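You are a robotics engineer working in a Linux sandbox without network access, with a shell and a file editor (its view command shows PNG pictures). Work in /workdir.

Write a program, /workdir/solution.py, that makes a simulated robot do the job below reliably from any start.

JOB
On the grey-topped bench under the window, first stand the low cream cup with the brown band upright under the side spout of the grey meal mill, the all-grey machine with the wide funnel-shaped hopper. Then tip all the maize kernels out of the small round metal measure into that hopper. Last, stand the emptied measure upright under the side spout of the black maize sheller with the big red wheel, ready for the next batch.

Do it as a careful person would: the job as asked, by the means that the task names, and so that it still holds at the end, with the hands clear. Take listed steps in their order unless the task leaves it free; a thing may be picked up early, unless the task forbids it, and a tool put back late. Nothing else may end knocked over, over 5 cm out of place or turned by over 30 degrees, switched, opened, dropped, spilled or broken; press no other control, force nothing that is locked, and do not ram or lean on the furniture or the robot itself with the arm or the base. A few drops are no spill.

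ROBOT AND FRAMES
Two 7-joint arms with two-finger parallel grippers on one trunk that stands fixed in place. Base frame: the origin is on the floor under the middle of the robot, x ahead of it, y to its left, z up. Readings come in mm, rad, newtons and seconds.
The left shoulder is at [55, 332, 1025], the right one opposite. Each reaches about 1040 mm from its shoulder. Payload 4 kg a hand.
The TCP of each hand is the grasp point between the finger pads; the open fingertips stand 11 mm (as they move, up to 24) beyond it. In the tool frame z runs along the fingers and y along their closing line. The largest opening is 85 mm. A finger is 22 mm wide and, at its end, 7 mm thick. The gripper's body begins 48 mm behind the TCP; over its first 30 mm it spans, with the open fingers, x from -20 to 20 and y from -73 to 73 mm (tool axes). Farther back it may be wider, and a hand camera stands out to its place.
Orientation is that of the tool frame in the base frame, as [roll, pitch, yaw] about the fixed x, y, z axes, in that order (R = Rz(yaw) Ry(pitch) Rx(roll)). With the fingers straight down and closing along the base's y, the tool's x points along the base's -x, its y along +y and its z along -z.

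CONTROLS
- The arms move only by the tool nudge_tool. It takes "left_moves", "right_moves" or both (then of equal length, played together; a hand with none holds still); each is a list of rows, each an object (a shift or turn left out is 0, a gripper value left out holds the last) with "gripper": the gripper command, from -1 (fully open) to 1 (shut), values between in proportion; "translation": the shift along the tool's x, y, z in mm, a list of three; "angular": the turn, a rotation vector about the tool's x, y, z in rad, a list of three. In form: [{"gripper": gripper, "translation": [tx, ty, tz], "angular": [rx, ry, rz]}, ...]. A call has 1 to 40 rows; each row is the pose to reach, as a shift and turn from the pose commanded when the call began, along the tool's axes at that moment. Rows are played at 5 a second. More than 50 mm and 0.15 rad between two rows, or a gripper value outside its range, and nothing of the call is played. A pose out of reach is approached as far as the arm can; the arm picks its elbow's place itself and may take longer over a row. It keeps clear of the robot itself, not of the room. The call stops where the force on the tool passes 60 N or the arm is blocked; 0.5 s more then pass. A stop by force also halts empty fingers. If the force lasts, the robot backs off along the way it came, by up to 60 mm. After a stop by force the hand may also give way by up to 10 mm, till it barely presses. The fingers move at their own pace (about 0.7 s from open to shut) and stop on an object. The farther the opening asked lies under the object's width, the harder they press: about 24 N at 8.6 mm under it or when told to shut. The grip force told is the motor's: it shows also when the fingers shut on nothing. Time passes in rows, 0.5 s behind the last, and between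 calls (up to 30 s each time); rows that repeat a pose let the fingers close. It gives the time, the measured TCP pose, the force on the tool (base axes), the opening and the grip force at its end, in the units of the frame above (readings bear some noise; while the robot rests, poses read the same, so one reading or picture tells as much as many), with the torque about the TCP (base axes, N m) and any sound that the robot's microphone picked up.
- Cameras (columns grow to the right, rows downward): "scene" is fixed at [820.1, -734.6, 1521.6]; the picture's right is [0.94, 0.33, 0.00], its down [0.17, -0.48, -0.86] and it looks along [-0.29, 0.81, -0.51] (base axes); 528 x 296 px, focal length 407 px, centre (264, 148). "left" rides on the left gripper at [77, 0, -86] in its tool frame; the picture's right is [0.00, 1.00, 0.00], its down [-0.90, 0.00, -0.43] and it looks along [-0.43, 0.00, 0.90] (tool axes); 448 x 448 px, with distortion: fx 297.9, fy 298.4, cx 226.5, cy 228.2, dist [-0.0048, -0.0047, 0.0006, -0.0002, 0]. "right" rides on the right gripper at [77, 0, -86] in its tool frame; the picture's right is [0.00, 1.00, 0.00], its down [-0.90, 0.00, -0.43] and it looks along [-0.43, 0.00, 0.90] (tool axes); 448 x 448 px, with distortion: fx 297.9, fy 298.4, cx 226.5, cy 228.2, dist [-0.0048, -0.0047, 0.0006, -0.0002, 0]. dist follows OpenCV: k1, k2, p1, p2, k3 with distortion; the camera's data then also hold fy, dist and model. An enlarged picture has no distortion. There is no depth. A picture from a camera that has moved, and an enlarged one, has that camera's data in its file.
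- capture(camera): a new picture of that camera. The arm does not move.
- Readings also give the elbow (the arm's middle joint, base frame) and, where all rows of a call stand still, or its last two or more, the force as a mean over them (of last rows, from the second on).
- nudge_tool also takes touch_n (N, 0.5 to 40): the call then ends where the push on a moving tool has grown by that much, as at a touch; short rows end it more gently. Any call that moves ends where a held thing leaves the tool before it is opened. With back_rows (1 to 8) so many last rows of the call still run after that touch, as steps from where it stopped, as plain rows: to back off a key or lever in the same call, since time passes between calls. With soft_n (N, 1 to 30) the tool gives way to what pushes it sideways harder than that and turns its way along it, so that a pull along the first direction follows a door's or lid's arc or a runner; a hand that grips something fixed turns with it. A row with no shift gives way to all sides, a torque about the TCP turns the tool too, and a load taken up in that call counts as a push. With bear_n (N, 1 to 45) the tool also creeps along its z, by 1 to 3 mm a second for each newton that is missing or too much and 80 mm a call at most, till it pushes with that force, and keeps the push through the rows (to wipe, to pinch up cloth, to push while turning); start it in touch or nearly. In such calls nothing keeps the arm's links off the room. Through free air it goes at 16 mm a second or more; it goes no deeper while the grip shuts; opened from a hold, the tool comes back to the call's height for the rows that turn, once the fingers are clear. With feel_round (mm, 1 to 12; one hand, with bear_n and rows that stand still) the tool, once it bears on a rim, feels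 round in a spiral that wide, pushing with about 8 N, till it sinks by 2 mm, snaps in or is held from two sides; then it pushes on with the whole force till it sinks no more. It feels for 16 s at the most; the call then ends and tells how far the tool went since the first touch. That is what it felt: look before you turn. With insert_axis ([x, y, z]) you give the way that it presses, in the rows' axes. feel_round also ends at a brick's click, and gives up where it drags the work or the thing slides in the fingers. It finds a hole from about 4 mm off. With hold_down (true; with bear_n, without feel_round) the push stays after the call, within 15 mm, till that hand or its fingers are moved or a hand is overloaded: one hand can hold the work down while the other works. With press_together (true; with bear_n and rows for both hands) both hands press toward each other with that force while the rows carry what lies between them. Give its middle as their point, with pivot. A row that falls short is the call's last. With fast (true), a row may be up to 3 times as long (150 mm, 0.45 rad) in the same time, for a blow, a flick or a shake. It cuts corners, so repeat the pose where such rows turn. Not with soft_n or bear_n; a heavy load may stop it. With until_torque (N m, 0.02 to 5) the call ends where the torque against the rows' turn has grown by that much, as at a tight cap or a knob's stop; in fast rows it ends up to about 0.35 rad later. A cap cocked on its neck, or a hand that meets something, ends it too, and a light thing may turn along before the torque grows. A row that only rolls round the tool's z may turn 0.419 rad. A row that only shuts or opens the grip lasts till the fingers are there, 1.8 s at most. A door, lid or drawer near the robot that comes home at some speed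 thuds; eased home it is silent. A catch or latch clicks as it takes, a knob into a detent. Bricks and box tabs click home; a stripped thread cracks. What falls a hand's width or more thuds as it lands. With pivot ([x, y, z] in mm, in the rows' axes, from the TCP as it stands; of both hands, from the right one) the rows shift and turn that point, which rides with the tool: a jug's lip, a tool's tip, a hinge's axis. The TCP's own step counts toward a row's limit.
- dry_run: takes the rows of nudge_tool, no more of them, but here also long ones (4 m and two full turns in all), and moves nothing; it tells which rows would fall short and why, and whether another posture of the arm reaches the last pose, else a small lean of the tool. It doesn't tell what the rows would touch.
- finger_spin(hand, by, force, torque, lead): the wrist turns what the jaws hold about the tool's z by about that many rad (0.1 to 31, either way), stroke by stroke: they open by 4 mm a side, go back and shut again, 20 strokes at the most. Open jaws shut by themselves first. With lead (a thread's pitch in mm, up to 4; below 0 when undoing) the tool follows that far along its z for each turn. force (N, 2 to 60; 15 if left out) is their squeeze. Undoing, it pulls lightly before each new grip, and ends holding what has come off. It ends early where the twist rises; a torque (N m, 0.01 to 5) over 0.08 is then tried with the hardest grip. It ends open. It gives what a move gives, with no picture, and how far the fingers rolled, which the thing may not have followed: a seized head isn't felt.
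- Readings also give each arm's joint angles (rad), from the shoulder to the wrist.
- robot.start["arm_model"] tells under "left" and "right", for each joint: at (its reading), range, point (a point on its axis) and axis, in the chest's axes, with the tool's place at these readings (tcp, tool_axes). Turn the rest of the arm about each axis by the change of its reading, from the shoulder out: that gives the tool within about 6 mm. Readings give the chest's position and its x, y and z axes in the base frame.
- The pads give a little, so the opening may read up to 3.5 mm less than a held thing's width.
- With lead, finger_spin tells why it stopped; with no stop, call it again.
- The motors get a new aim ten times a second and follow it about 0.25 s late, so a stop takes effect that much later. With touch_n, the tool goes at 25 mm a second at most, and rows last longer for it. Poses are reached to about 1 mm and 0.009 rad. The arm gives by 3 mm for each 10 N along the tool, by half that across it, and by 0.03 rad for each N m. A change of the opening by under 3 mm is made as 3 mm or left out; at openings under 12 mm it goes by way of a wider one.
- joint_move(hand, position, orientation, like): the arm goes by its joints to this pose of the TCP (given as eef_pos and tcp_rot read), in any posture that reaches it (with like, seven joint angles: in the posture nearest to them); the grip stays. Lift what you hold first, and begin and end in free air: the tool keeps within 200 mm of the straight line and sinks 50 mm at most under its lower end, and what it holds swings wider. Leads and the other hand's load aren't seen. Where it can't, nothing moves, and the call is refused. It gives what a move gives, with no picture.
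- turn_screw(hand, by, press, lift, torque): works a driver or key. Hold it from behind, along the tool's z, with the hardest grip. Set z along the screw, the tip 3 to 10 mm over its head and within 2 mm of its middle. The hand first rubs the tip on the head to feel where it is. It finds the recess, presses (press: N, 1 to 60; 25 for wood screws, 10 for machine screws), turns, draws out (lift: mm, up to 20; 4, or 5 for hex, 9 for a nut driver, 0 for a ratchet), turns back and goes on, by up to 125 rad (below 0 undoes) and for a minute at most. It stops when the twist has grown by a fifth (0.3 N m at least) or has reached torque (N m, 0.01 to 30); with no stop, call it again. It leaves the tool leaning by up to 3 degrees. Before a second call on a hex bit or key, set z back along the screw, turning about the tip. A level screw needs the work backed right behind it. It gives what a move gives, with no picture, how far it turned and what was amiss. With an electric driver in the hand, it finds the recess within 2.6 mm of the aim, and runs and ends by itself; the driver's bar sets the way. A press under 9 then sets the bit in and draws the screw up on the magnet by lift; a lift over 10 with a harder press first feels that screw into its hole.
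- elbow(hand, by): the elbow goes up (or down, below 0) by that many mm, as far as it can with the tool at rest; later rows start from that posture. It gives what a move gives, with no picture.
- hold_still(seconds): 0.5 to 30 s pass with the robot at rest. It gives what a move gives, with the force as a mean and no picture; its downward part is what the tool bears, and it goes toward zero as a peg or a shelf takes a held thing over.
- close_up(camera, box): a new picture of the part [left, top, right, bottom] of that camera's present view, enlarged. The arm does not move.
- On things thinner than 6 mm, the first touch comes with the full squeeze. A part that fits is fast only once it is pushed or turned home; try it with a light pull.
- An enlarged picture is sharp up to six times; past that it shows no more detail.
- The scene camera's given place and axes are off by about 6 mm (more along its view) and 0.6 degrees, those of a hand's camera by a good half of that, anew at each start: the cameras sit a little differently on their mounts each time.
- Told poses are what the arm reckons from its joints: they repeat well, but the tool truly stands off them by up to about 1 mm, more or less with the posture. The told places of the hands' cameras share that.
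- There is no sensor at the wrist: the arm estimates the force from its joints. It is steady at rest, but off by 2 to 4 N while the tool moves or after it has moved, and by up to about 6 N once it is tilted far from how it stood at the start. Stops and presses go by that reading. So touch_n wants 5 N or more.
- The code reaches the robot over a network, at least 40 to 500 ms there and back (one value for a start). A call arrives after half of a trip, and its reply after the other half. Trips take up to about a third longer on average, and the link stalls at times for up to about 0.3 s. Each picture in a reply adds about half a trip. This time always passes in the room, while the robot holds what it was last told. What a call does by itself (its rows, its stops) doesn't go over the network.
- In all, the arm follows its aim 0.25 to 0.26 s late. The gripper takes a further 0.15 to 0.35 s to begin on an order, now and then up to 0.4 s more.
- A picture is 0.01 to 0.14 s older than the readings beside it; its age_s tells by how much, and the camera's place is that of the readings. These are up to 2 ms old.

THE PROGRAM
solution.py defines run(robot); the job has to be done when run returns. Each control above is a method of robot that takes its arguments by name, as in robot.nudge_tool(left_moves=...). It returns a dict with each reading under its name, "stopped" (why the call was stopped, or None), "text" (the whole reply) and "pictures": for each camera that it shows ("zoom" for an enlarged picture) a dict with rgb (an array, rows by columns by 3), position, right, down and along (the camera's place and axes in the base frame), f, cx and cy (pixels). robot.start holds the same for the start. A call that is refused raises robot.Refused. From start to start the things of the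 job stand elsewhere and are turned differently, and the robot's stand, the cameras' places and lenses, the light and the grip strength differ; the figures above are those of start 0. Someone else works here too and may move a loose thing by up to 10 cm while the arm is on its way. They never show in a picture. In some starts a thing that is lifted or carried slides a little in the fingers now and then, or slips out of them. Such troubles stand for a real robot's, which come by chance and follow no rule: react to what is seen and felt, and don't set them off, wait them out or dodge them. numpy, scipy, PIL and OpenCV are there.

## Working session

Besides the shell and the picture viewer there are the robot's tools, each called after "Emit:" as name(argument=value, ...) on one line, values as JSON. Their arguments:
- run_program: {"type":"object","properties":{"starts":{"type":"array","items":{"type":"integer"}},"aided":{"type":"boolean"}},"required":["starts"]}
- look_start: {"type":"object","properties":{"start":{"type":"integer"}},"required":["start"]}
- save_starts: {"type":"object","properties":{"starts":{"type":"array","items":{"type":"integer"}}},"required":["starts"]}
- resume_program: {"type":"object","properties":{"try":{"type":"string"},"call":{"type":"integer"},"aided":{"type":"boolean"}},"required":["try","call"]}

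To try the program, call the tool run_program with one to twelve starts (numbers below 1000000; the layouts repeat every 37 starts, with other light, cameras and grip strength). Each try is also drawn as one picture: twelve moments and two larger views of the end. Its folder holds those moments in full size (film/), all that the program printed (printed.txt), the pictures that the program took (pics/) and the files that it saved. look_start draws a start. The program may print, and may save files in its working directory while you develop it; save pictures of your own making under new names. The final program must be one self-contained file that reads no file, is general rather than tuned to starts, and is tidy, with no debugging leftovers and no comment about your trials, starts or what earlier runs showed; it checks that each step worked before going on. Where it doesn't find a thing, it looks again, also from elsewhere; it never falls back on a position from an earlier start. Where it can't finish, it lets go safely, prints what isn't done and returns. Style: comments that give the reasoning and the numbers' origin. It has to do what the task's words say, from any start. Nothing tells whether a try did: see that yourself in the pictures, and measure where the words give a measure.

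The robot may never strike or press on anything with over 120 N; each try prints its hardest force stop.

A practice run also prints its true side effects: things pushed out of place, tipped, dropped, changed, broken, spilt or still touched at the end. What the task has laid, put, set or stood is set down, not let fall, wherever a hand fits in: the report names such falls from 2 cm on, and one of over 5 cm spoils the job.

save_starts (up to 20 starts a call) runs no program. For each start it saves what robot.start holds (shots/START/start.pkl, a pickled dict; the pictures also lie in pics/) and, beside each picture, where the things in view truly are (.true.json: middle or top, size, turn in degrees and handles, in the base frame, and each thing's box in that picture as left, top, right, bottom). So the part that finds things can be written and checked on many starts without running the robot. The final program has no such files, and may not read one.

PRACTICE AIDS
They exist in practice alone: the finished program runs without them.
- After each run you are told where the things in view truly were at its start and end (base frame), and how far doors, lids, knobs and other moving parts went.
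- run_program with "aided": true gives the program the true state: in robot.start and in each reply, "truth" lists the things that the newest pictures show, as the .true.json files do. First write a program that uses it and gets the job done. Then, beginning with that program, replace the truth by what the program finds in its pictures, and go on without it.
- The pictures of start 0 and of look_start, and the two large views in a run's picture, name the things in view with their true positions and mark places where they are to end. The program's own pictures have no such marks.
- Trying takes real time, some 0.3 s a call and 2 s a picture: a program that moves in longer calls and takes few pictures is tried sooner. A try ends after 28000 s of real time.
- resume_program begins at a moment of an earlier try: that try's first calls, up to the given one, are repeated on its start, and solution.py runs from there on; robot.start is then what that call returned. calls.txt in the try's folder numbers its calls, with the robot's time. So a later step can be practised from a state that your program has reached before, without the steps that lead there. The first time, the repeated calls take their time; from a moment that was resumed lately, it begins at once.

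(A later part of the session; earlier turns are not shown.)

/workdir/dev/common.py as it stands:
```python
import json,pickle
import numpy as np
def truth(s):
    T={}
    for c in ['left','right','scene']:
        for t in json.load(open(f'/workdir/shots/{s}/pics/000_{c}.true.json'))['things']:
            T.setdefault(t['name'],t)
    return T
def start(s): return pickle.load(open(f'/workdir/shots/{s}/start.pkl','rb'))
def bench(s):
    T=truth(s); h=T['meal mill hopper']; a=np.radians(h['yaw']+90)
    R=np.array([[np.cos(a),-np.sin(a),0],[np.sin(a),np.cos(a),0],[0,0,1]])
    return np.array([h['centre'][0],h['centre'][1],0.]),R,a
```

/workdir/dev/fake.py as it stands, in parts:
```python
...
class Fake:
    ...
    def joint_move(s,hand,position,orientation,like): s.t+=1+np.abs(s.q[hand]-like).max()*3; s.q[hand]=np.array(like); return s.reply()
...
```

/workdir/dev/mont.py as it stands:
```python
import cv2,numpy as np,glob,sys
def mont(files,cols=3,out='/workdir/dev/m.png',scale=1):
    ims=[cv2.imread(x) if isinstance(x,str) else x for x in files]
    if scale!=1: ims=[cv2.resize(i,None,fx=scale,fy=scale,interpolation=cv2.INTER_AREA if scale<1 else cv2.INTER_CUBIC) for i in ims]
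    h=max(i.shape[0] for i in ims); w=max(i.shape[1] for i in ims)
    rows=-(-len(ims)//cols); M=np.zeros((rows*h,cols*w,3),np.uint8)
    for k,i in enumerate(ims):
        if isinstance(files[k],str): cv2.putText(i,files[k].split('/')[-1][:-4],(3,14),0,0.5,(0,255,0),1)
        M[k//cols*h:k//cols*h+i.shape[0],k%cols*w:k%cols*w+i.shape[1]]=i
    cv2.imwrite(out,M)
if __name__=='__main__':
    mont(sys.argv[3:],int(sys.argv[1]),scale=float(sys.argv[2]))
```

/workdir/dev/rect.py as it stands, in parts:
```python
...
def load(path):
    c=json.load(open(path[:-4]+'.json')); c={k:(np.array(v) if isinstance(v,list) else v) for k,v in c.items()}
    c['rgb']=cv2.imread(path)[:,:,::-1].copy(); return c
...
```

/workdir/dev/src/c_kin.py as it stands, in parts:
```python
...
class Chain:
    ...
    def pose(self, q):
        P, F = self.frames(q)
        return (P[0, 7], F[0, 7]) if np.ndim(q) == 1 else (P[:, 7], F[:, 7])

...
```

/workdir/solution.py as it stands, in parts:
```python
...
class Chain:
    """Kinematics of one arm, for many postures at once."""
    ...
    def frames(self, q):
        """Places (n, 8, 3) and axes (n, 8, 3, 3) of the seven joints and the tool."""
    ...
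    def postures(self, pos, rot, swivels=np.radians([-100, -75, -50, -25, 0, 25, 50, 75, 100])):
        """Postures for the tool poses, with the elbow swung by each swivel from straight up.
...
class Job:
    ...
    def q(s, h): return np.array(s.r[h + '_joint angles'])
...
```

View /workdir/dev/m.png

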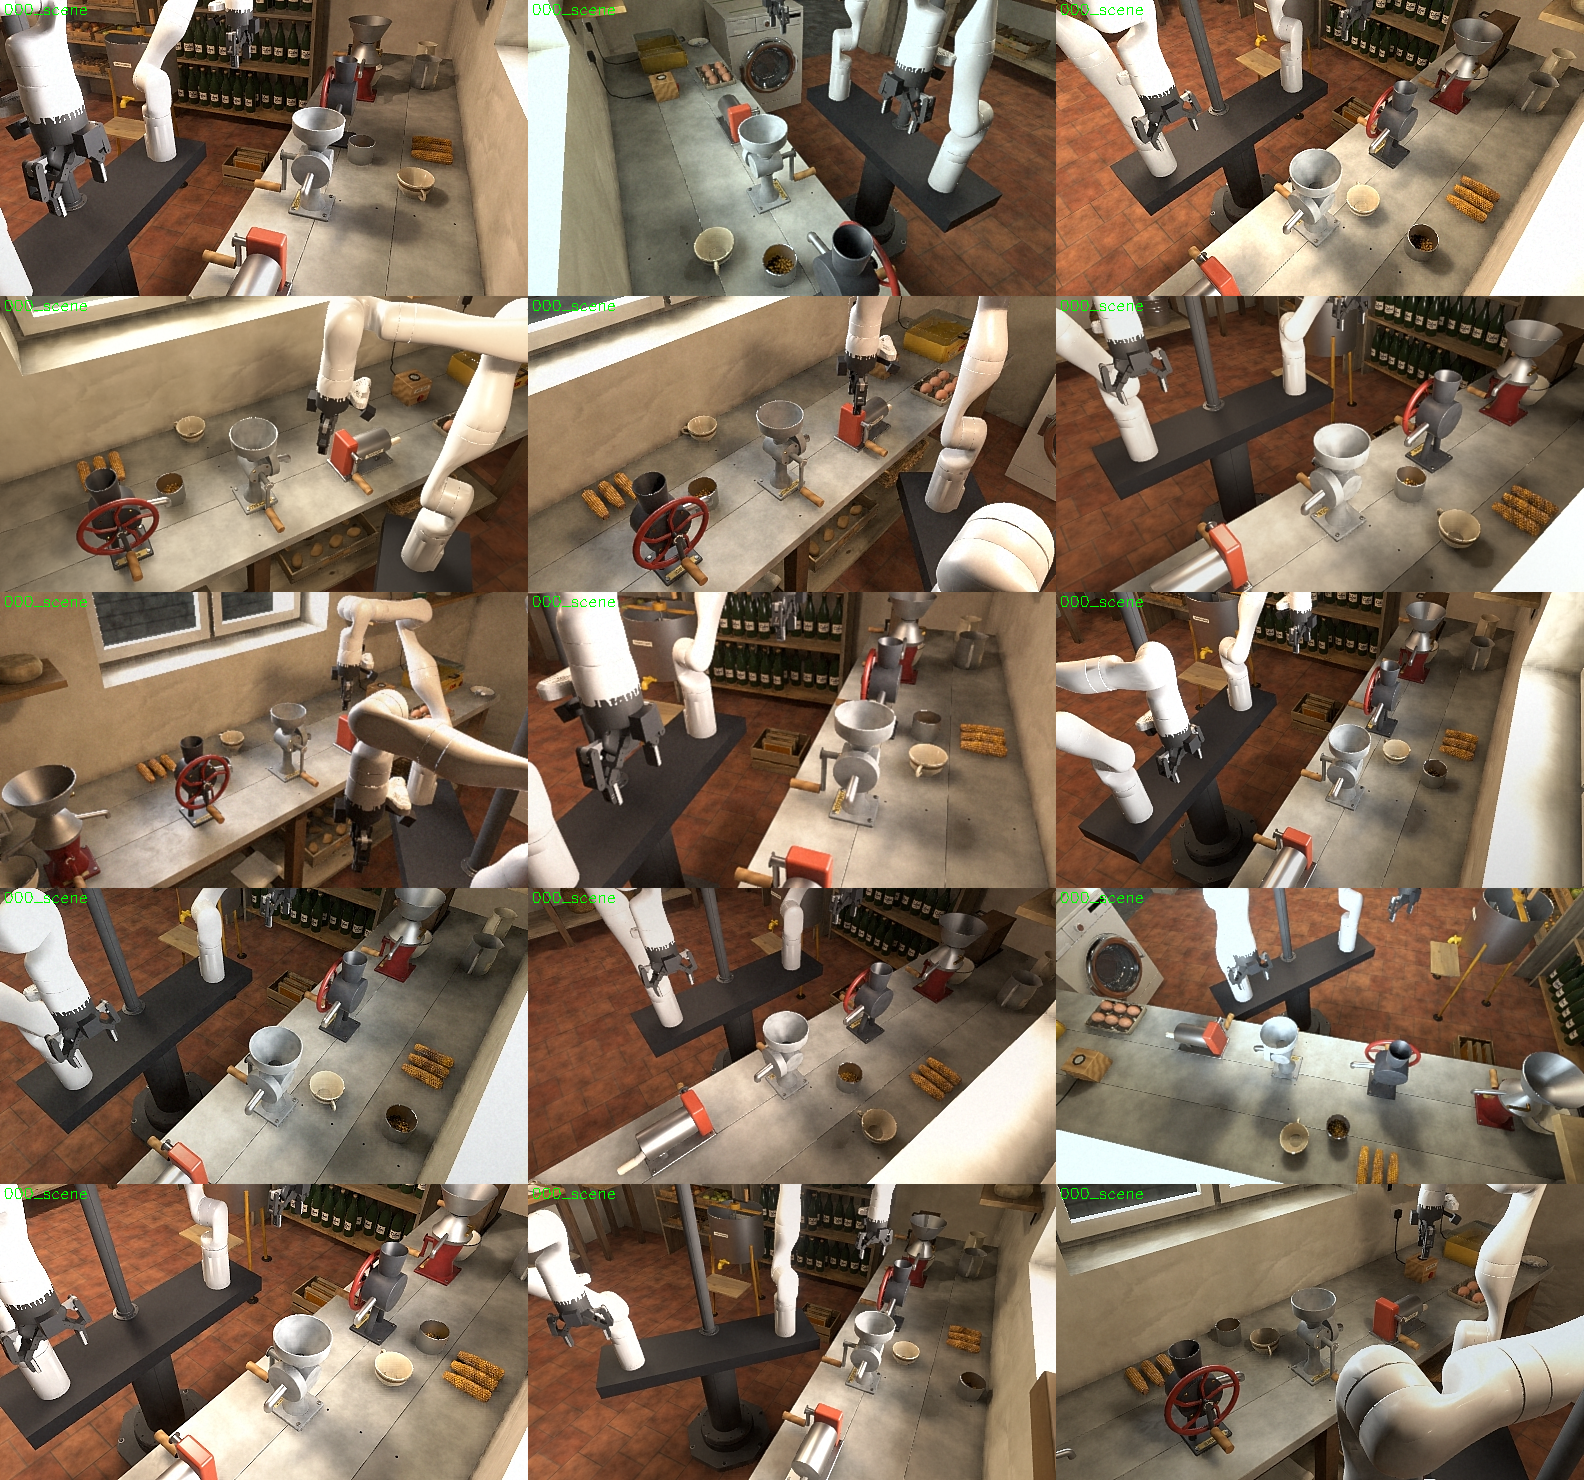

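```bash
cd /workdir; python3 dev/mont.py 4 0.85 $(for s in $(seq 15 36); do ls shots/$s/pics/*scene.png; done); cp dev/m.png dev/m2.png
python3 - <<'E'
import pickle,sys,cv2
sys.path.insert(0,'dev')
from mont import mont
d=pickle.load(open('runs/008_start2/data.pkl','rb'))
ims=[]
for e in d:
    if e['cam']!='scene':
        im=e['pic']['rgb'][:,:,::-1].copy(); cv2.putText(im,e['tag'],(3,14),0,0.5,(0,255,0),1); ims.append(im)
mont(ims,6,scale=0.72)
E
```

```text
(no output)
```

View /workdir/dev/m2.png

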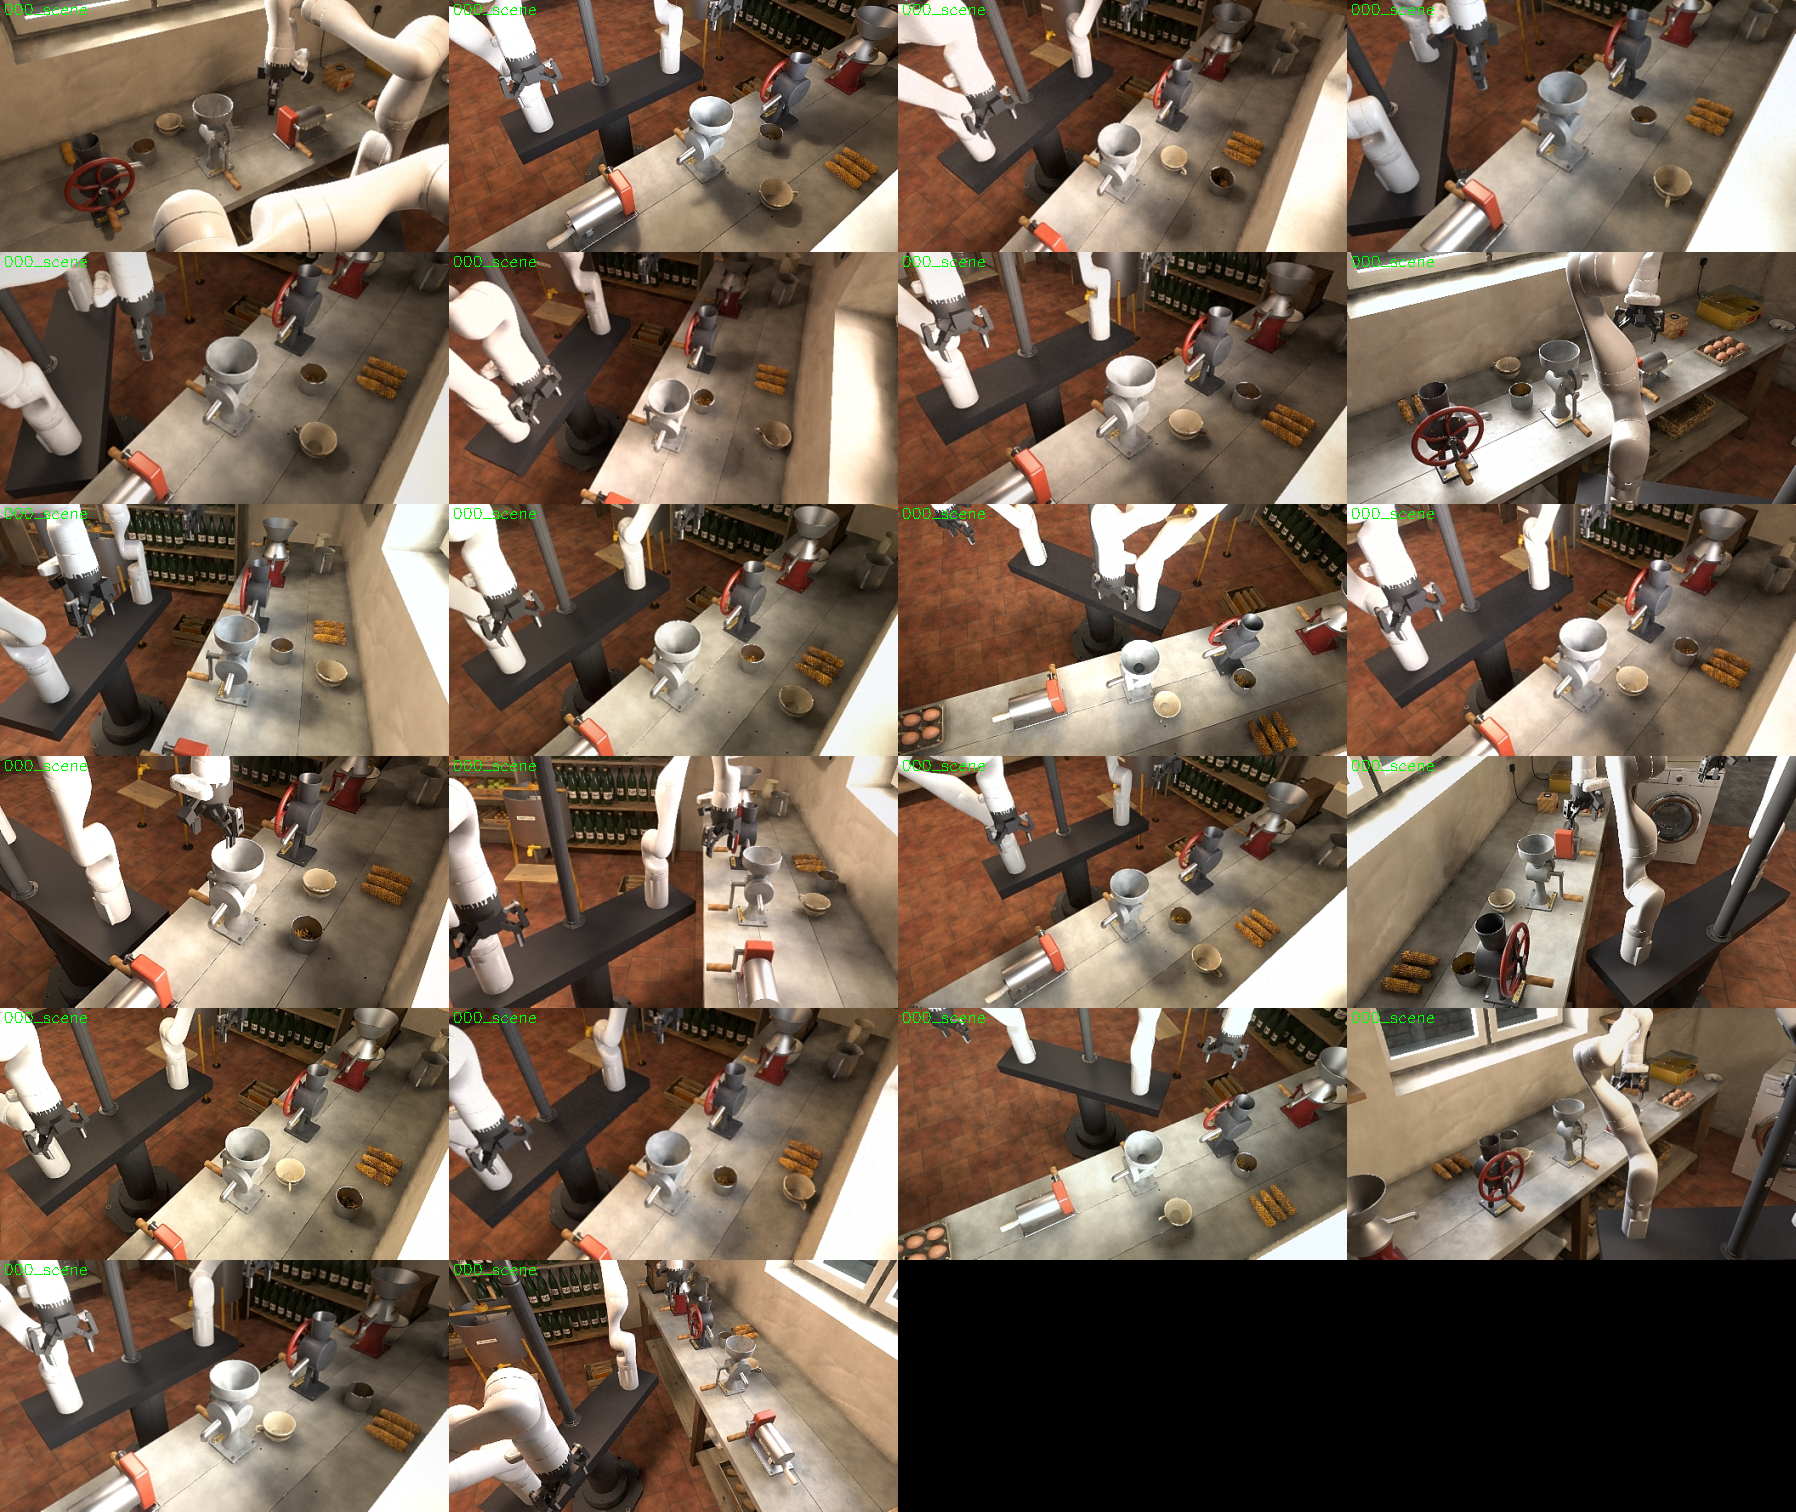

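View /workdir/dev/m.png

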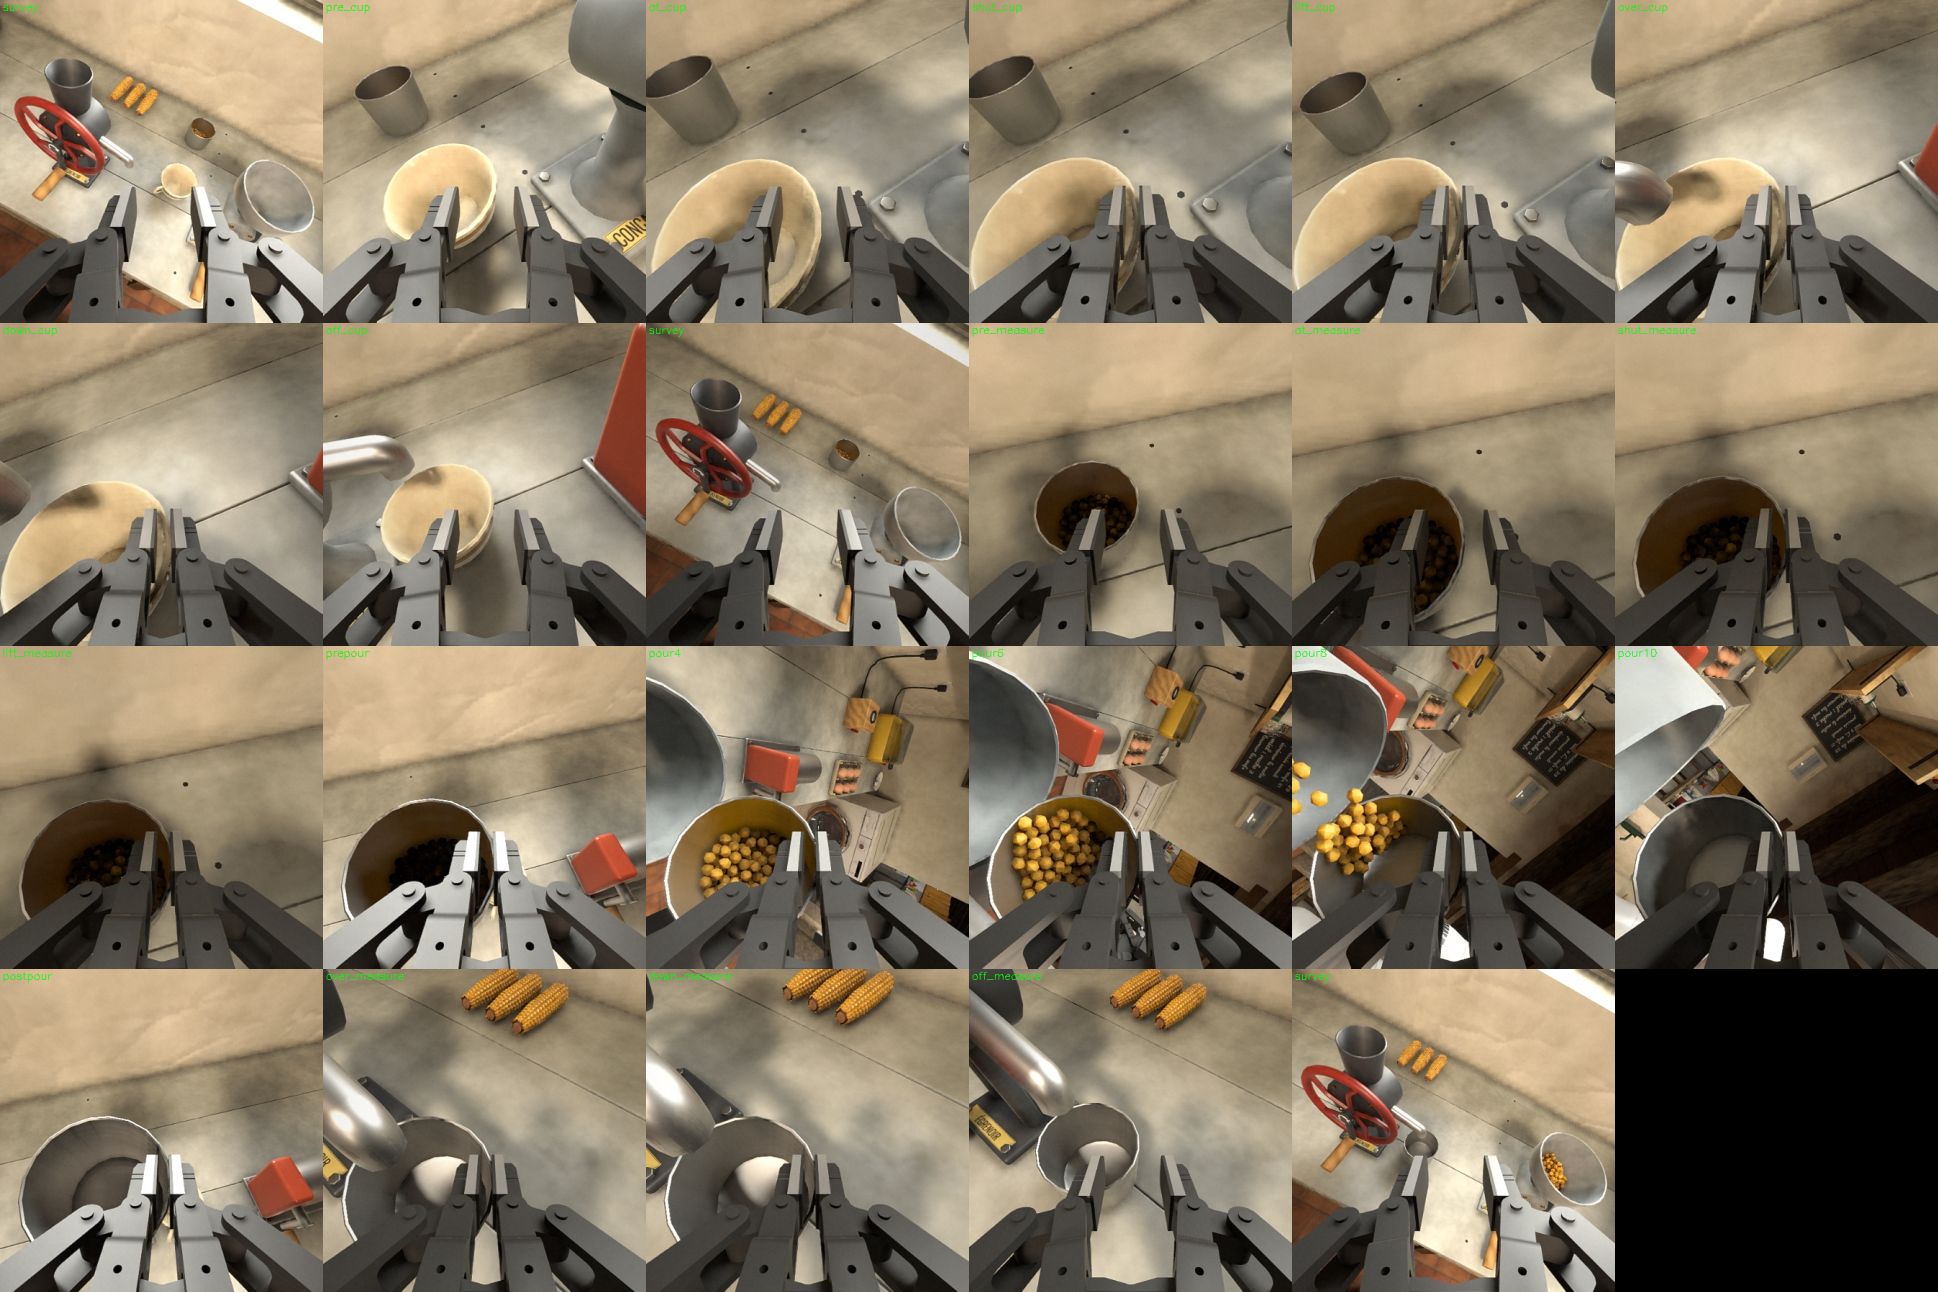

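```bash
cd /workdir; tail -25 runs/008_start3/printed.txt | cut -c1-400; ls runs/008_start3; tail -12 runs/008_start3/calls.txt | cut -c1-500; python3 -c "
import pickle,numpy as np
d=pickle.load(open('shots/3/start.pkl','rb'))
print(d['arm_model']['left']['range'])"
```

```text
  posture off [-0.03 -0.03 -0.06  0.    0.02  0.04 -0.01] w 6.0
pour8 t106 c[  20  -37 1140] tilt 108 intool [-32 -38  25] w 6.0 f 34.7 F [-0.7, -0.9, -1.7]
  posture off [-2.01  1.39 -1.31  0.   -0.76 -0.83  0.29] w 6.0
  posture off [-2.15  1.63 -1.4   0.   -0.84 -0.85  0.29] w 6.0
pour10 t113 c[  10  -24 1144] tilt 126 intool [-32 -38  25] w 6.0 f 35.0 F [-1.7, 0.2, -1.6]
Traceback (most recent call last):
  File "solution.py", line 764, in run
    j = Job(robot); j.move(CUP); j.move(MEASURE); j.survey('left' if j.data[-1]['hand'] == 'left' else 'right')
                                 ~~~~~~^^^^^^^^^
  File "solution.py", line 756, in move
    for q in steps[[8, 6, 4, 2, 0]]: s.jm(h, q)
                                     ~~~~^^^^^^
  File "solution.py", line 702, in jm
    s.note(s.robot.joint_move(hand=h, position=p.tolist(), orientation=Rotation.from_matrix(R).as_euler('xyz').tolist(), like=q.tolist()))
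           ~~~~~~~~~~~~~~~~~~^^^^^^^^^^^^^^^^^^^^^^^^^^^^^^^^^^^^^^^^^^^^^^^^^^^^^^^^^^^^^^^^^^^^^^^^^^^^^^^^^^^^^^^^^^^^^^^^^^^^^^^^^^^^
Refused: it found no way there; nothing moved
calls.txt
data.pkl
film
film.png
pics
printed.txt
solution.py
55 94.0 s joint_move
56 96.8 s joint_move
57 97.0 s capture
58 100.5 s joint_move
59 102.6 s joint_move
60 102.7 s capture
61 104.5 s joint_move
62 105.9 s joint_move
63 106.0 s capture
64 111.6 s joint_move
65 112.8 s joint_move
66 113.0 s capture
[[-3.05433, 3.05433], [-2.19911, 2.19911], [-3.05433, 3.05433], [0.03491, 2.53073], [-3.05433, 3.05433], [-2.04204, 2.04204], [-3.05433, 3.05433]]
```

```bash
cd /workdir; grep -h "posture off" runs/00[78]*/printed.txt | cut -c1-100 | awk '{print}' | head -100; cat dev/fake.py dev/t2.py
```

```text
  posture off [ 0.02 -0.03  0.07 -0.   -0.05 -0.01  0.04] w 33.6
  posture off [-0.02  0.02 -0.05 -0.    0.06  0.02 -0.05] w 33.6
  posture off [ 0.05 -0.01  0.07 -0.   -0.02 -0.02  0.02] w 34.0
  posture off [ 0.04 -0.02  0.07  0.01 -0.02 -0.03  0.01] w 8.8
  posture off [ 0.06 -0.03  0.1   0.   -0.04 -0.03  0.03] w 8.8
  posture off [ 0.02 -0.03  0.06  0.   -0.05  0.    0.04] w 8.8
  posture off [ 0.01 -0.03  0.06  0.01 -0.07  0.01  0.05] w 8.8
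  posture off [ 0.02 -0.03  0.06 -0.01 -0.05  0.02  0.04] w 8.8
  posture off [ 0.03 -0.03  0.08 -0.   -0.06  0.01  0.05] w 8.5
  posture off [ 0.02 -0.05  0.08 -0.01 -0.07 -0.01  0.06] w 33.6
  posture off [ 0.07  0.01  0.05 -0.    0.01  0.   -0.01] w 34.0
  posture off [ 0.01 -0.04  0.07 -0.01 -0.07 -0.01  0.06] w 34.0
  posture off [ 0.03 -0.03  0.07 -0.   -0.06 -0.02  0.04] w 34.0
  posture off [ 0.01  0.    0.02 -0.   -0.12 -0.01  0.11] w 34.0
  posture off [ 0.02 -0.05  0.08 -0.   -0.08 -0.01  0.07] w 34.4
  posture off [ 0.03 -0.03  0.08 -0.   -0.06 -0.02  0.05] w 34.4
  posture off [-0.06 -0.02 -0.09 -0.01  0.04 -0.01 -0.03] w 33.6
  posture off [-0.03 -0.03 -0.07 -0.    0.06 -0.02 -0.05] w 33.6
  posture off [-0.   -0.   -0.   -0.01  0.06 -0.   -0.06] w 33.6
  posture off [-0.11  0.01 -0.11 -0.   -0.01 -0.01  0.01] w 34.0
  posture off [-0.04 -0.02 -0.07 -0.    0.04 -0.01 -0.03] w 34.0
  posture off [-0.03 -0.03 -0.08 -0.01  0.07 -0.02 -0.06] w 34.0
  posture off [ 0.01  0.01  0.02 -0.01 -0.1   0.02  0.09] w 34.0
  posture off [-0.01 -0.   -0.01 -0.   -0.11  0.    0.11] w 7.6
  posture off [-0.01 -0.   -0.01  0.   -0.08  0.    0.08] w 7.6
  posture off [-0.06 -0.   -0.07 -0.   -0.01  0.01  0.01] w 7.6
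  posture off [ 0.06  0.    0.07  0.   -0.07 -0.01  0.07] w 7.6
  posture off [-0.07 -0.   -0.08 -0.01 -0.04  0.02  0.05] w 4.8
  posture off [-0.05 -0.01 -0.07 -0.   -0.02  0.01  0.05] w 4.8
  posture off [-0.04 -0.01 -0.06 -0.   -0.01  0.01  0.05] w 4.8
  posture off [-0.05 -0.02 -0.07 -0.   -0.01  0.02  0.06] w 4.8
  posture off [-0.06  0.01 -0.05 -0.   -0.02 -0.01  0.01] w 34.0
  posture off [-0.04 -0.02 -0.07 -0.    0.04 -0.01 -0.03] w 34.0
  posture off [-0.04 -0.04 -0.09 -0.    0.07 -0.03 -0.05] w 34.0
  posture off [ 0.06 -0.01  0.07  0.   -0.01 -0.    0.01] w 33.9
  posture off [ 0.02 -0.02  0.06  0.   -0.04 -0.    0.03] w 33.9
  posture off [ 0.03 -0.02  0.07  0.   -0.04 -0.01  0.03] w 33.9
  posture off [ 0.03 -0.01  0.07  0.   -0.03 -0.    0.02] w 33.9
  posture off [ 0.05 -0.02  0.09  0.01 -0.03 -0.01  0.03] w 33.9
  posture off [ 0.1  -0.01  0.11  0.   -0.01  0.    0.01] w 33.9
  posture off [ 0.07 -0.    0.08  0.   -0.01 -0.    0.01] w 33.9
  posture off [ 0.07  0.01  0.06  0.    0.01 -0.   -0.02] w 8.4
  posture off [ 0.08  0.01  0.06  0.    0.04 -0.01 -0.03] w 8.4
  posture off [ 0.02  0.02 -0.01 -0.    0.08  0.01 -0.07] w 8.4
  posture off [ 0.02  0.02 -0.01  0.    0.08  0.   -0.08] w 8.4
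  posture off [ 0.01  0.02 -0.02  0.    0.09  0.   -0.09] w 8.4
  posture off [ 0.02  0.03 -0.01 -0.01  0.08  0.01 -0.07] w 8.4
  posture off [ 0.11  0.01  0.08 -0.    0.03 -0.   -0.02] w 8.4
  posture off [ 0.02 -0.01  0.07 -0.   -0.04  0.01  0.03] w 34.3
  posture off [ 0.03 -0.01  0.07  0.   -0.04  0.    0.03] w 34.3
  posture off [ 0.04 -0.01  0.07  0.   -0.03 -0.    0.02] w 34.3
  posture off [ 0.12 -0.01  0.14  0.01 -0.02 -0.    0.02] w 34.3
  posture off [ 0.04 -0.05  0.1  -0.   -0.07 -0.01  0.07] w 34.4
  posture off [ 0.04 -0.02  0.08 -0.   -0.05 -0.02  0.04] w 34.4
  posture off [-0.   -0.04 -0.06  0.    0.05 -0.02 -0.06] w 34.0
  posture off [-0.02 -0.01 -0.04  0.    0.07 -0.02 -0.06] w 34.0
  posture off [-0.01 -0.01 -0.03 -0.    0.09 -0.01 -0.07] w 8.4
  posture off [-0.03 -0.03 -0.08  0.01  0.08 -0.02 -0.05] w 8.4
  posture off [-0.02 -0.03 -0.08  0.    0.07 -0.01 -0.04] w 8.4
  posture off [-0.02 -0.03 -0.08 -0.    0.07  0.   -0.05] w 8.4
  posture off [ 0.   -0.04 -0.07  0.    0.06  0.01 -0.06] w 33.6
  posture off [-0.17  0.   -0.18  0.01 -0.   -0.01 -0.  ] w 33.6
  posture off [-0.06 -0.03 -0.15  0.01  0.11 -0.05 -0.05] w 33.6
  posture off [-0.05 -0.02 -0.12  0.01  0.08 -0.04 -0.03] w 7.6
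  posture off [-0.1  -0.03 -0.18  0.    0.09 -0.04 -0.05] w 7.6
  posture off [-0.18 -0.01 -0.21  0.01  0.04 -0.02 -0.03] w 7.6
  posture off [-0.19  0.02 -0.17  0.   -0.05  0.01  0.03] w 7.6
  posture off [-0.13  0.02 -0.11 -0.   -0.06 -0.    0.05] w 7.1
  posture off [-0.03 -0.03 -0.06  0.    0.02  0.04 -0.01] w 6.0
  posture off [-2.01  1.39 -1.31  0.   -0.76 -0.83  0.29] w 6.0
  posture off [-2.15  1.63 -1.4   0.   -0.84 -0.85  0.29] w 6.0
  posture off [-0.11  0.   -0.11  0.   -0.01 -0.01  0.02] w 33.5
  posture off [-0.04 -0.03 -0.1   0.    0.07 -0.03 -0.05] w 34.0
  posture off [-0.02 -0.03 -0.08  0.    0.08 -0.03 -0.04] w 34.0
  posture off [-0.01 -0.02 -0.05  0.    0.07  0.   -0.04] w 7.6
  posture off [-0.01 -0.02 -0.04  0.01  0.06 -0.01 -0.04] w 7.6
  posture off [-0.01 -0.01 -0.03  0.    0.18 -0.01 -0.17] w 34.3
  posture off [-0.08 -0.01 -0.11 -0.    0.06 -0.   -0.05] w 34.3
  posture off [-0.08  0.01 -0.07  0.   -0.01 -0.    0.01] w 34.3
  posture off [-0.04 -0.03 -0.09 -0.    0.06 -0.02 -0.03] w 34.3
  posture off [-0.02 -0.03 -0.08 -0.01  0.06 -0.03 -0.03] w 34.3
  posture off [-0.01 -0.04 -0.07  0.    0.05 -0.01 -0.06] w 34.0
  posture off [ 0.07  0.16  0.01  0.19  0.33 -0.14 -0.5 ] w 0.0
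  posture off [-0.1   0.01 -0.08  0.   -0.02 -0.    0.02] w 34.0
  posture off [-0.01 -0.04 -0.07  0.    0.06 -0.01 -0.06] w 34.0
  posture off [-0.01 -0.03 -0.05  0.01  0.06 -0.04 -0.03] w 34.0
  posture off [-0.02 -0.01 -0.05 -0.01  0.06 -0.01 -0.04] w 34.0
  posture off [-0.02 -0.   -0.07 -0.    0.06 -0.01 -0.02] w 4.8
  posture off [-0.02  0.   -0.08 -0.01  0.07 -0.01 -0.02] w 4.8
  posture off [-0.13  0.   -0.13 -0.   -0.   -0.01  0.  ] w 34.0
  posture off [-0.   -0.05 -0.06 -0.    0.06 -0.01 -0.06] w 34.0
"""Kinematic stand-in for planning tests."""
from common import *
import sys
from scipy.spatial.transform import Rotation
class Fake:
    class Refused(Exception): pass
    def __init__(s,n,ns):
        s.start=start(n); s.T=truth(n); s.start['truth']=list(s.T.values()); s.ns=ns
        s.ch={h:ns['Chain'](s.start,h) for h in('left','right')}; s.q={h:np.array(s.start[h+'_joint angles']) for h in s.ch}; s.w={h:85 for h in s.ch}; s.held=None; s.t=0
    def reply(s):
        r=dict(stopped=None,text='',pictures={},time=s.t)
        if s.held:
            h,n,off,dy=s.held; p,R=s.ch[h].pose(s.q[h]); s.T[n]=dict(s.T[n],centre=list(p+R@off),yaw=dy+np.degrees(np.arctan2(R[1,2],R[0,2])))
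        for h in s.ch:
            p,R=s.ch[h].pose(s.q[h]); r.update({h+'_eef_pos':p,h+'_tcp_rot':Rotation.from_matrix(R).as_euler('xyz'),h+'_joint angles':s.q[h],h+'_grip_width':s.w[h],h+'_finger_force':0,h+'_contact_force':[0,0,0],h+'_elbow':s.ch[h].frames(s.q[h])[0][0,3]})
        r['truth']=list(s.T.values()); return r
    def capture(s,camera): r=s.reply(); r['pictures']={camera:None}; return r
    def joint_move(s,hand,position,orientation,like): s.t+=1+np.abs(s.q[hand]-like).max()*3; s.q[hand]=np.array(like); return s.reply()
    def nudge_tool(s,**k):
        h='left' if 'left_moves' in k else 'right'; row=k[h+'_moves'][-1]; p,R=s.ch[h].pose(s.q[h]); s.t+=2
        s.q[h]=s.ch[h].solve(s.q[h],p+R@row.get('translation',[0,0,0]),R@Rotation.from_rotvec(row.get('angular',[0,0,0])).as_matrix())[0][0]
        if 'gripper' in row:
            s.w[h]=(1-row['gripper'])*42.5; s.held=None
            if row['gripper']>.95:
                n=min(('cider cup','maize measure'),key=lambda n:np.linalg.norm(p-s.T[n]['centre'])); s.w[h]=8
                s.held=(h,n,R.T@(s.T[n]['centre']-p),s.T[n]['yaw']-np.degrees(np.arctan2(R[1,2],R[0,2])))
        return s.reply()
import os; os.environ['OMP_NUM_THREADS']=os.environ['OPENBLAS_NUM_THREADS']='1'
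from fake import *
import io,contextlib,re,time,traceback
from multiprocessing import Pool
def one(n):
    ns={'__name__':'__main__'}; exec(open('../solution.py').read().replace("pickle.dump(s.data, open('data.pkl', 'wb'))","pass"),ns)
    b=io.StringIO(); f=Fake(n,ns); t=time.time(); err=''
    with contextlib.redirect_stdout(b):
        try: ns['run'](f)
        except Exception as e: err='FAIL '+repr(e)[:50]
    o=b.getvalue()
    return f"{n} {err} cpu{time.time()-t:.0f} T{f.t:.0f} "+'; '.join(re.findall(r'^(?:cup|measure) (.*) tot',o,re.M))+' R '+' '.join(f'{a}/{float(b):.0f}s/{c}' for a,b,c in re.findall(r'route (\d+) pts, ([\d.]+)s, joint ([\d.]+)',o))
if __name__=='__main__':
    for l in Pool(2).imap(one,range(37)): print(l,flush=True)
```

```bash
cd /workdir; grep -E "pour style|^measure" runs/008_start3/printed.txt; cat > dev/t3.py <<'E'
import pickle,numpy as np
from common import *
ns={'__name__':'__main__'}; exec(open('/workdir/solution.py').read(),ns); globals().update(ns)
d=pickle.load(open('/workdir/runs/008_start3/data.pkl','rb')); st=start(3)
np.set_printoptions(precision=2,suppress=True,linewidth=200)
for e in d:
    if 'pour' in e['tag']:
        ch=Chain(st,e['hand']); p,R=e['pose']; q,i=ch.postures(p[None],R[None],np.radians(np.arange(-100,101,25)))
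        print(e['tag'],e['hand'],p,R[:,2]); 
        if e['tag'] in('pour8','pour10'):
            for a in q: print('   ',a,ch.frames(a)[0][0,3],ch.frames(a)[0][0,5])
print(truth(3)['meal mill hopper'])
E
cd dev; python3 t3.py
```

```text
measure right lean 63 side -1.0 gap 14 tot 64
pour style [ 0.96  1.4  -0.5  12.  ] gap 20.84185028076172
prepour right [ 632.9 -419.1 1182.6] [ 0.31  0.84 -0.45]
pour4 right [ 582.8 -391.2 1188.7] [ 0.72 -0.32 -0.62]
pour6 right [ 580.8 -370.4 1168. ] [ 0.62 -0.61 -0.49]
pour8 right [ 585.3 -352.3 1158.8] [ 0.47 -0.82 -0.31]
    [ 1.28  1.29  2.04  1.69 -0.57  0.87  1.6 ] [ 190.59   54.14 1137.17] [ 439.18  -97.35 1255.95]
    [ 1.28  1.29  2.04  1.69  2.57 -0.87 -1.54] [ 190.86   54.18 1136.71] [ 439.52  -97.05 1255.67]
    [-1.92 -1.28 -1.13  1.64 -0.59  0.87  1.59] [ 189.43   53.77 1139.15] [ 439.18  -97.35 1255.95]
    [-1.92 -1.28 -1.13  1.64  2.55 -0.87 -1.55] [ 189.7    53.81 1138.7 ] [ 439.51  -97.05 1255.67]
    [1.36 1.02 1.73 1.69 0.   0.75 1.11] [ 148.45   21.03 1239.7 ] [ 439.27  -97.32 1256.03]
    [-1.85 -1.02 -1.45  1.64 -0.01  0.75  1.12] [ 148.58   21.27 1239.14] [ 439.27  -97.32 1256.03]
    [1.34 0.74 1.37 1.69 0.59 0.85 0.61] [ 137.37  -50.54 1329.94] [ 439.39  -97.27 1256.06]
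    [ 1.34  0.75  1.37  1.69 -2.55 -0.85 -2.53] [ 137.37  -50.11 1329.55] [ 439.3   -97.13 1255.56]
    [-1.88 -0.76 -1.81  1.64  0.57  0.84  0.64] [ 137.14  -45.9  1325.79] [ 439.38  -97.27 1256.06]
    [-1.88 -0.76 -1.81  1.64 -2.57 -0.84 -2.51] [ 137.14  -45.51 1325.41] [ 439.31  -97.12 1255.56]
    [1.11 0.51 0.84 1.68 1.   1.12 0.3 ] [ 159.5  -146.66 1390.34] [ 439.46  -97.23 1256.05]
    [ 1.11  0.51  0.84  1.69 -2.14 -1.11 -2.84] [ 159.42 -146.4  1390.23] [ 439.23  -97.17 1255.57]
    [-2.09 -0.53 -2.3   1.64  0.99  1.07  0.33] [ 154.9  -133.28 1384.83] [ 439.45  -97.23 1256.05]
    [-2.09 -0.53 -2.3   1.65 -2.15 -1.07 -2.82] [ 154.83 -133.01 1384.71] [ 439.24  -97.17 1255.57]
    [0.55 0.42 0.   1.66 1.28 1.44 0.14] [ 208.53 -245.54 1409.35] [ 439.49  -97.2  1256.04]
    [ 0.02  0.56 -0.82  1.64  1.53  1.8   0.08] [ 277.91 -334.16 1384.81] [ 439.5   -97.19 1256.03]
pour10 right [ 595.6 -339.1 1146.3] [ 0.3  -0.95 -0.11]
    [ 1.21  1.41  1.9   1.51 -0.22  1.01  1.35] [ 220.35   54.58 1084.73] [ 502.16  -46.11 1181.18]
    [ 1.21  1.41  1.9   1.5   2.92 -1.01 -1.79] [ 220.55   54.57 1084.23] [ 502.38  -45.98 1180.71]
    [-1.99 -1.41 -1.26  1.45 -0.23  1.    1.35] [ 219.74   54.44 1086.4 ] [ 502.16  -46.11 1181.18]
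    [-1.99 -1.41 -1.26  1.45  2.91 -1.01 -1.79] [ 219.93   54.44 1085.91] [ 502.38  -45.98 1180.71]
    [1.24 1.16 1.55 1.51 0.27 1.   0.95] [ 198.12   33.48 1186.  ] [ 502.26  -46.08 1181.21]
    [ 1.24  1.16  1.55  1.51 -2.87 -1.   -2.19] [ 198.19   33.68 1185.48] [ 502.29  -46.01 1180.68]
    [-1.96 -1.17 -1.61  1.45  0.27  1.    0.96] [ 198.29   34.23 1184.16] [ 502.25  -46.08 1181.21]
    [-1.96 -1.17 -1.61  1.45 -2.88 -1.   -2.18] [ 198.36   34.42 1183.67] [ 502.29  -46.01 1180.68]
    [1.16 0.92 1.15 1.5  0.71 1.16 0.61] [ 203.15  -23.47 1275.17] [ 502.34  -46.05 1181.2 ]
    [ 1.16  0.92  1.15  1.5  -2.43 -1.16 -2.53] [ 203.09  -23.17 1274.83] [ 502.2   -46.04 1180.69]
    [-2.04 -0.94 -2.01  1.45  0.71  1.14  0.63] [ 201.94  -18.44 1269.83] [ 502.34  -46.06 1181.2 ]
    [-2.04 -0.94 -2.01  1.45 -2.43 -1.14 -2.51] [ 201.89  -18.15 1269.49] [ 502.2   -46.04 1180.69]
    [0.94 0.74 0.64 1.49 1.05 1.42 0.39] [ 234.12 -104.37 1334.41] [ 502.39  -46.04 1181.18]
    [ 0.94  0.74  0.64  1.49 -2.09 -1.42 -2.76] [ 234.03 -104.15 1334.3 ] [ 502.15  -46.06 1180.71]
    [-2.25 -0.75 -2.5   1.46  1.06  1.38  0.41] [ 229.46  -94.09 1329.68] [ 502.39  -46.04 1181.18]
    [-2.25 -0.75 -2.5   1.46 -2.08 -1.38 -2.74] [ 229.37  -93.88 1329.56] [ 502.15  -46.06 1180.71]
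    [0.57 0.67 0.   1.48 1.33 1.72 0.26] [ 284.25 -192.95 1353.4 ] [ 502.42  -46.03 1181.16]
    [ 0.57  0.67  0.    1.48 -1.81 -1.72 -2.88] [ 284.21 -192.87 1353.4 ] [ 502.12  -46.07 1180.72]
{'name': 'meal mill hopper', 'centre': [566.0, -354.0, 1029.0], 'size': [128.0, 128.0, 85.0], 'yaw': -135.0, 'tilt': 0, 'foot_top_z': [986.0, 1071.0]}
```

View /workdir/runs/008_start3/film.png

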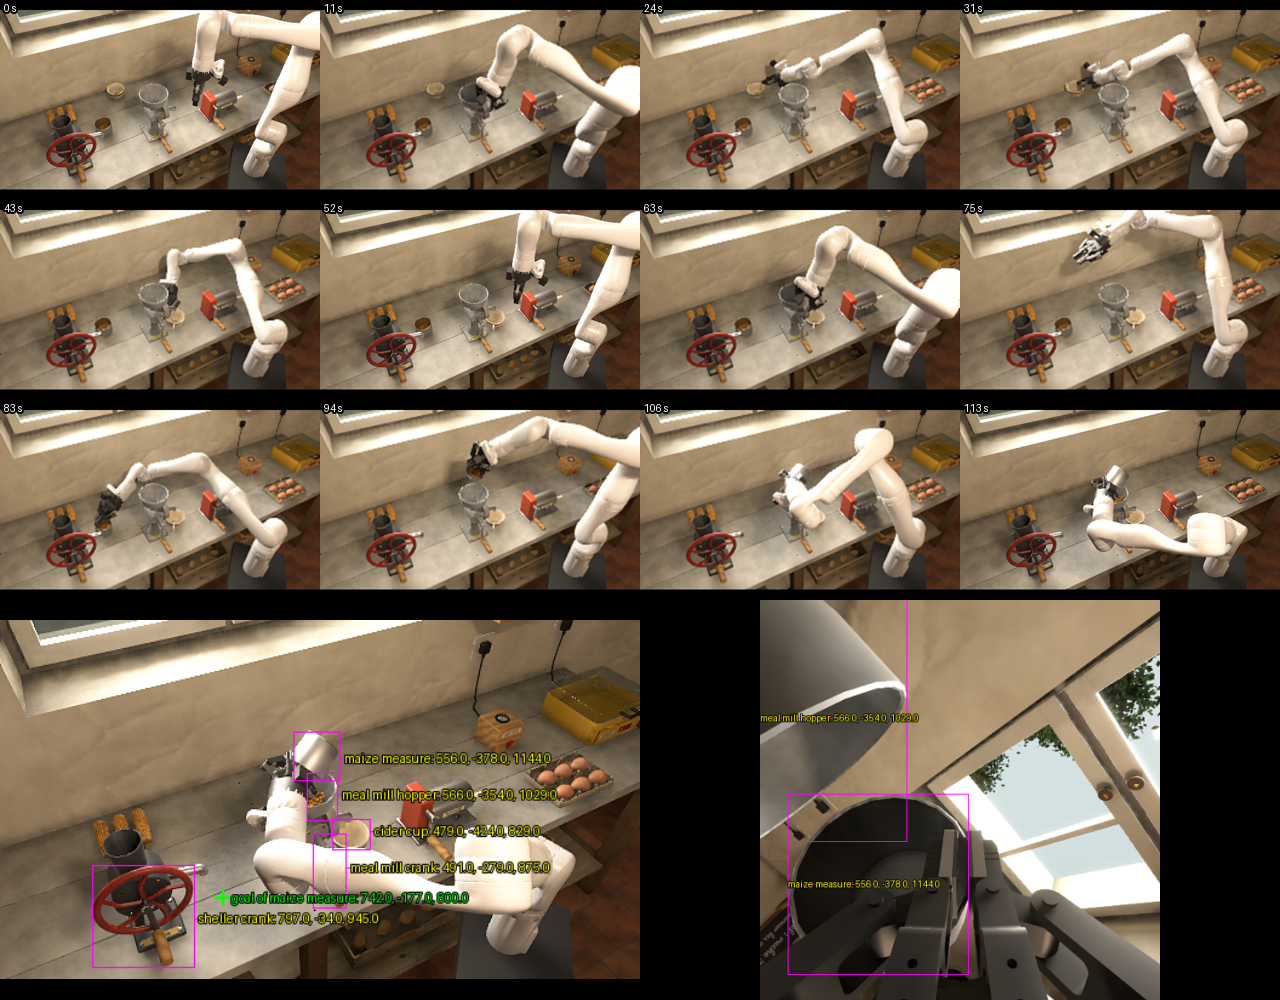

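```bash
cd /workdir; cp solution.py dev/aided_v1.py; cat dev/src/a_head.py dev/src/c_kin.py dev/src/d_plan.py > solution.py; python3 - <<'E' >> solution.py
import pickle
d=pickle.load(open('/workdir/shots/3/start.pkl','rb'))
print("ST =",repr({'arm_model':d['arm_model'],'chest position':list(d['chest position'])}))
E
cat >> solution.py <<'E'
def run(robot):
    np.set_printoptions(precision=3,suppress=True,linewidth=200)
    r=robot.start; print('arm_model' in r)
    ch=Chain(ST,'right'); q=np.array(r['right_joint angles']); print('now',q)
    def jm(q):
        p,R=ch.pose(q)
        try:
            r=robot.joint_move(hand='right',position=p.tolist(),orientation=Rotation.from_matrix(R).as_euler('xyz').tolist(),like=q.tolist())
        except robot.Refused as e:
            print('ask',q,'refused',e); return None
        a=np.array(r['right_joint angles']); print('ask',q,'got',a, r['stopped']); return a
    q[1]-=0.25; jm(q)
    for j,vals in ((5,(1.85,1.9,1.93,1.96,1.99,2.02,2.04)),):
        for v in vals:
            k=q.copy(); k[j]=v; a=jm(k)
            if a is not None and np.abs(a-k).max()>0.5: return
E
```

```text
(no output)
```

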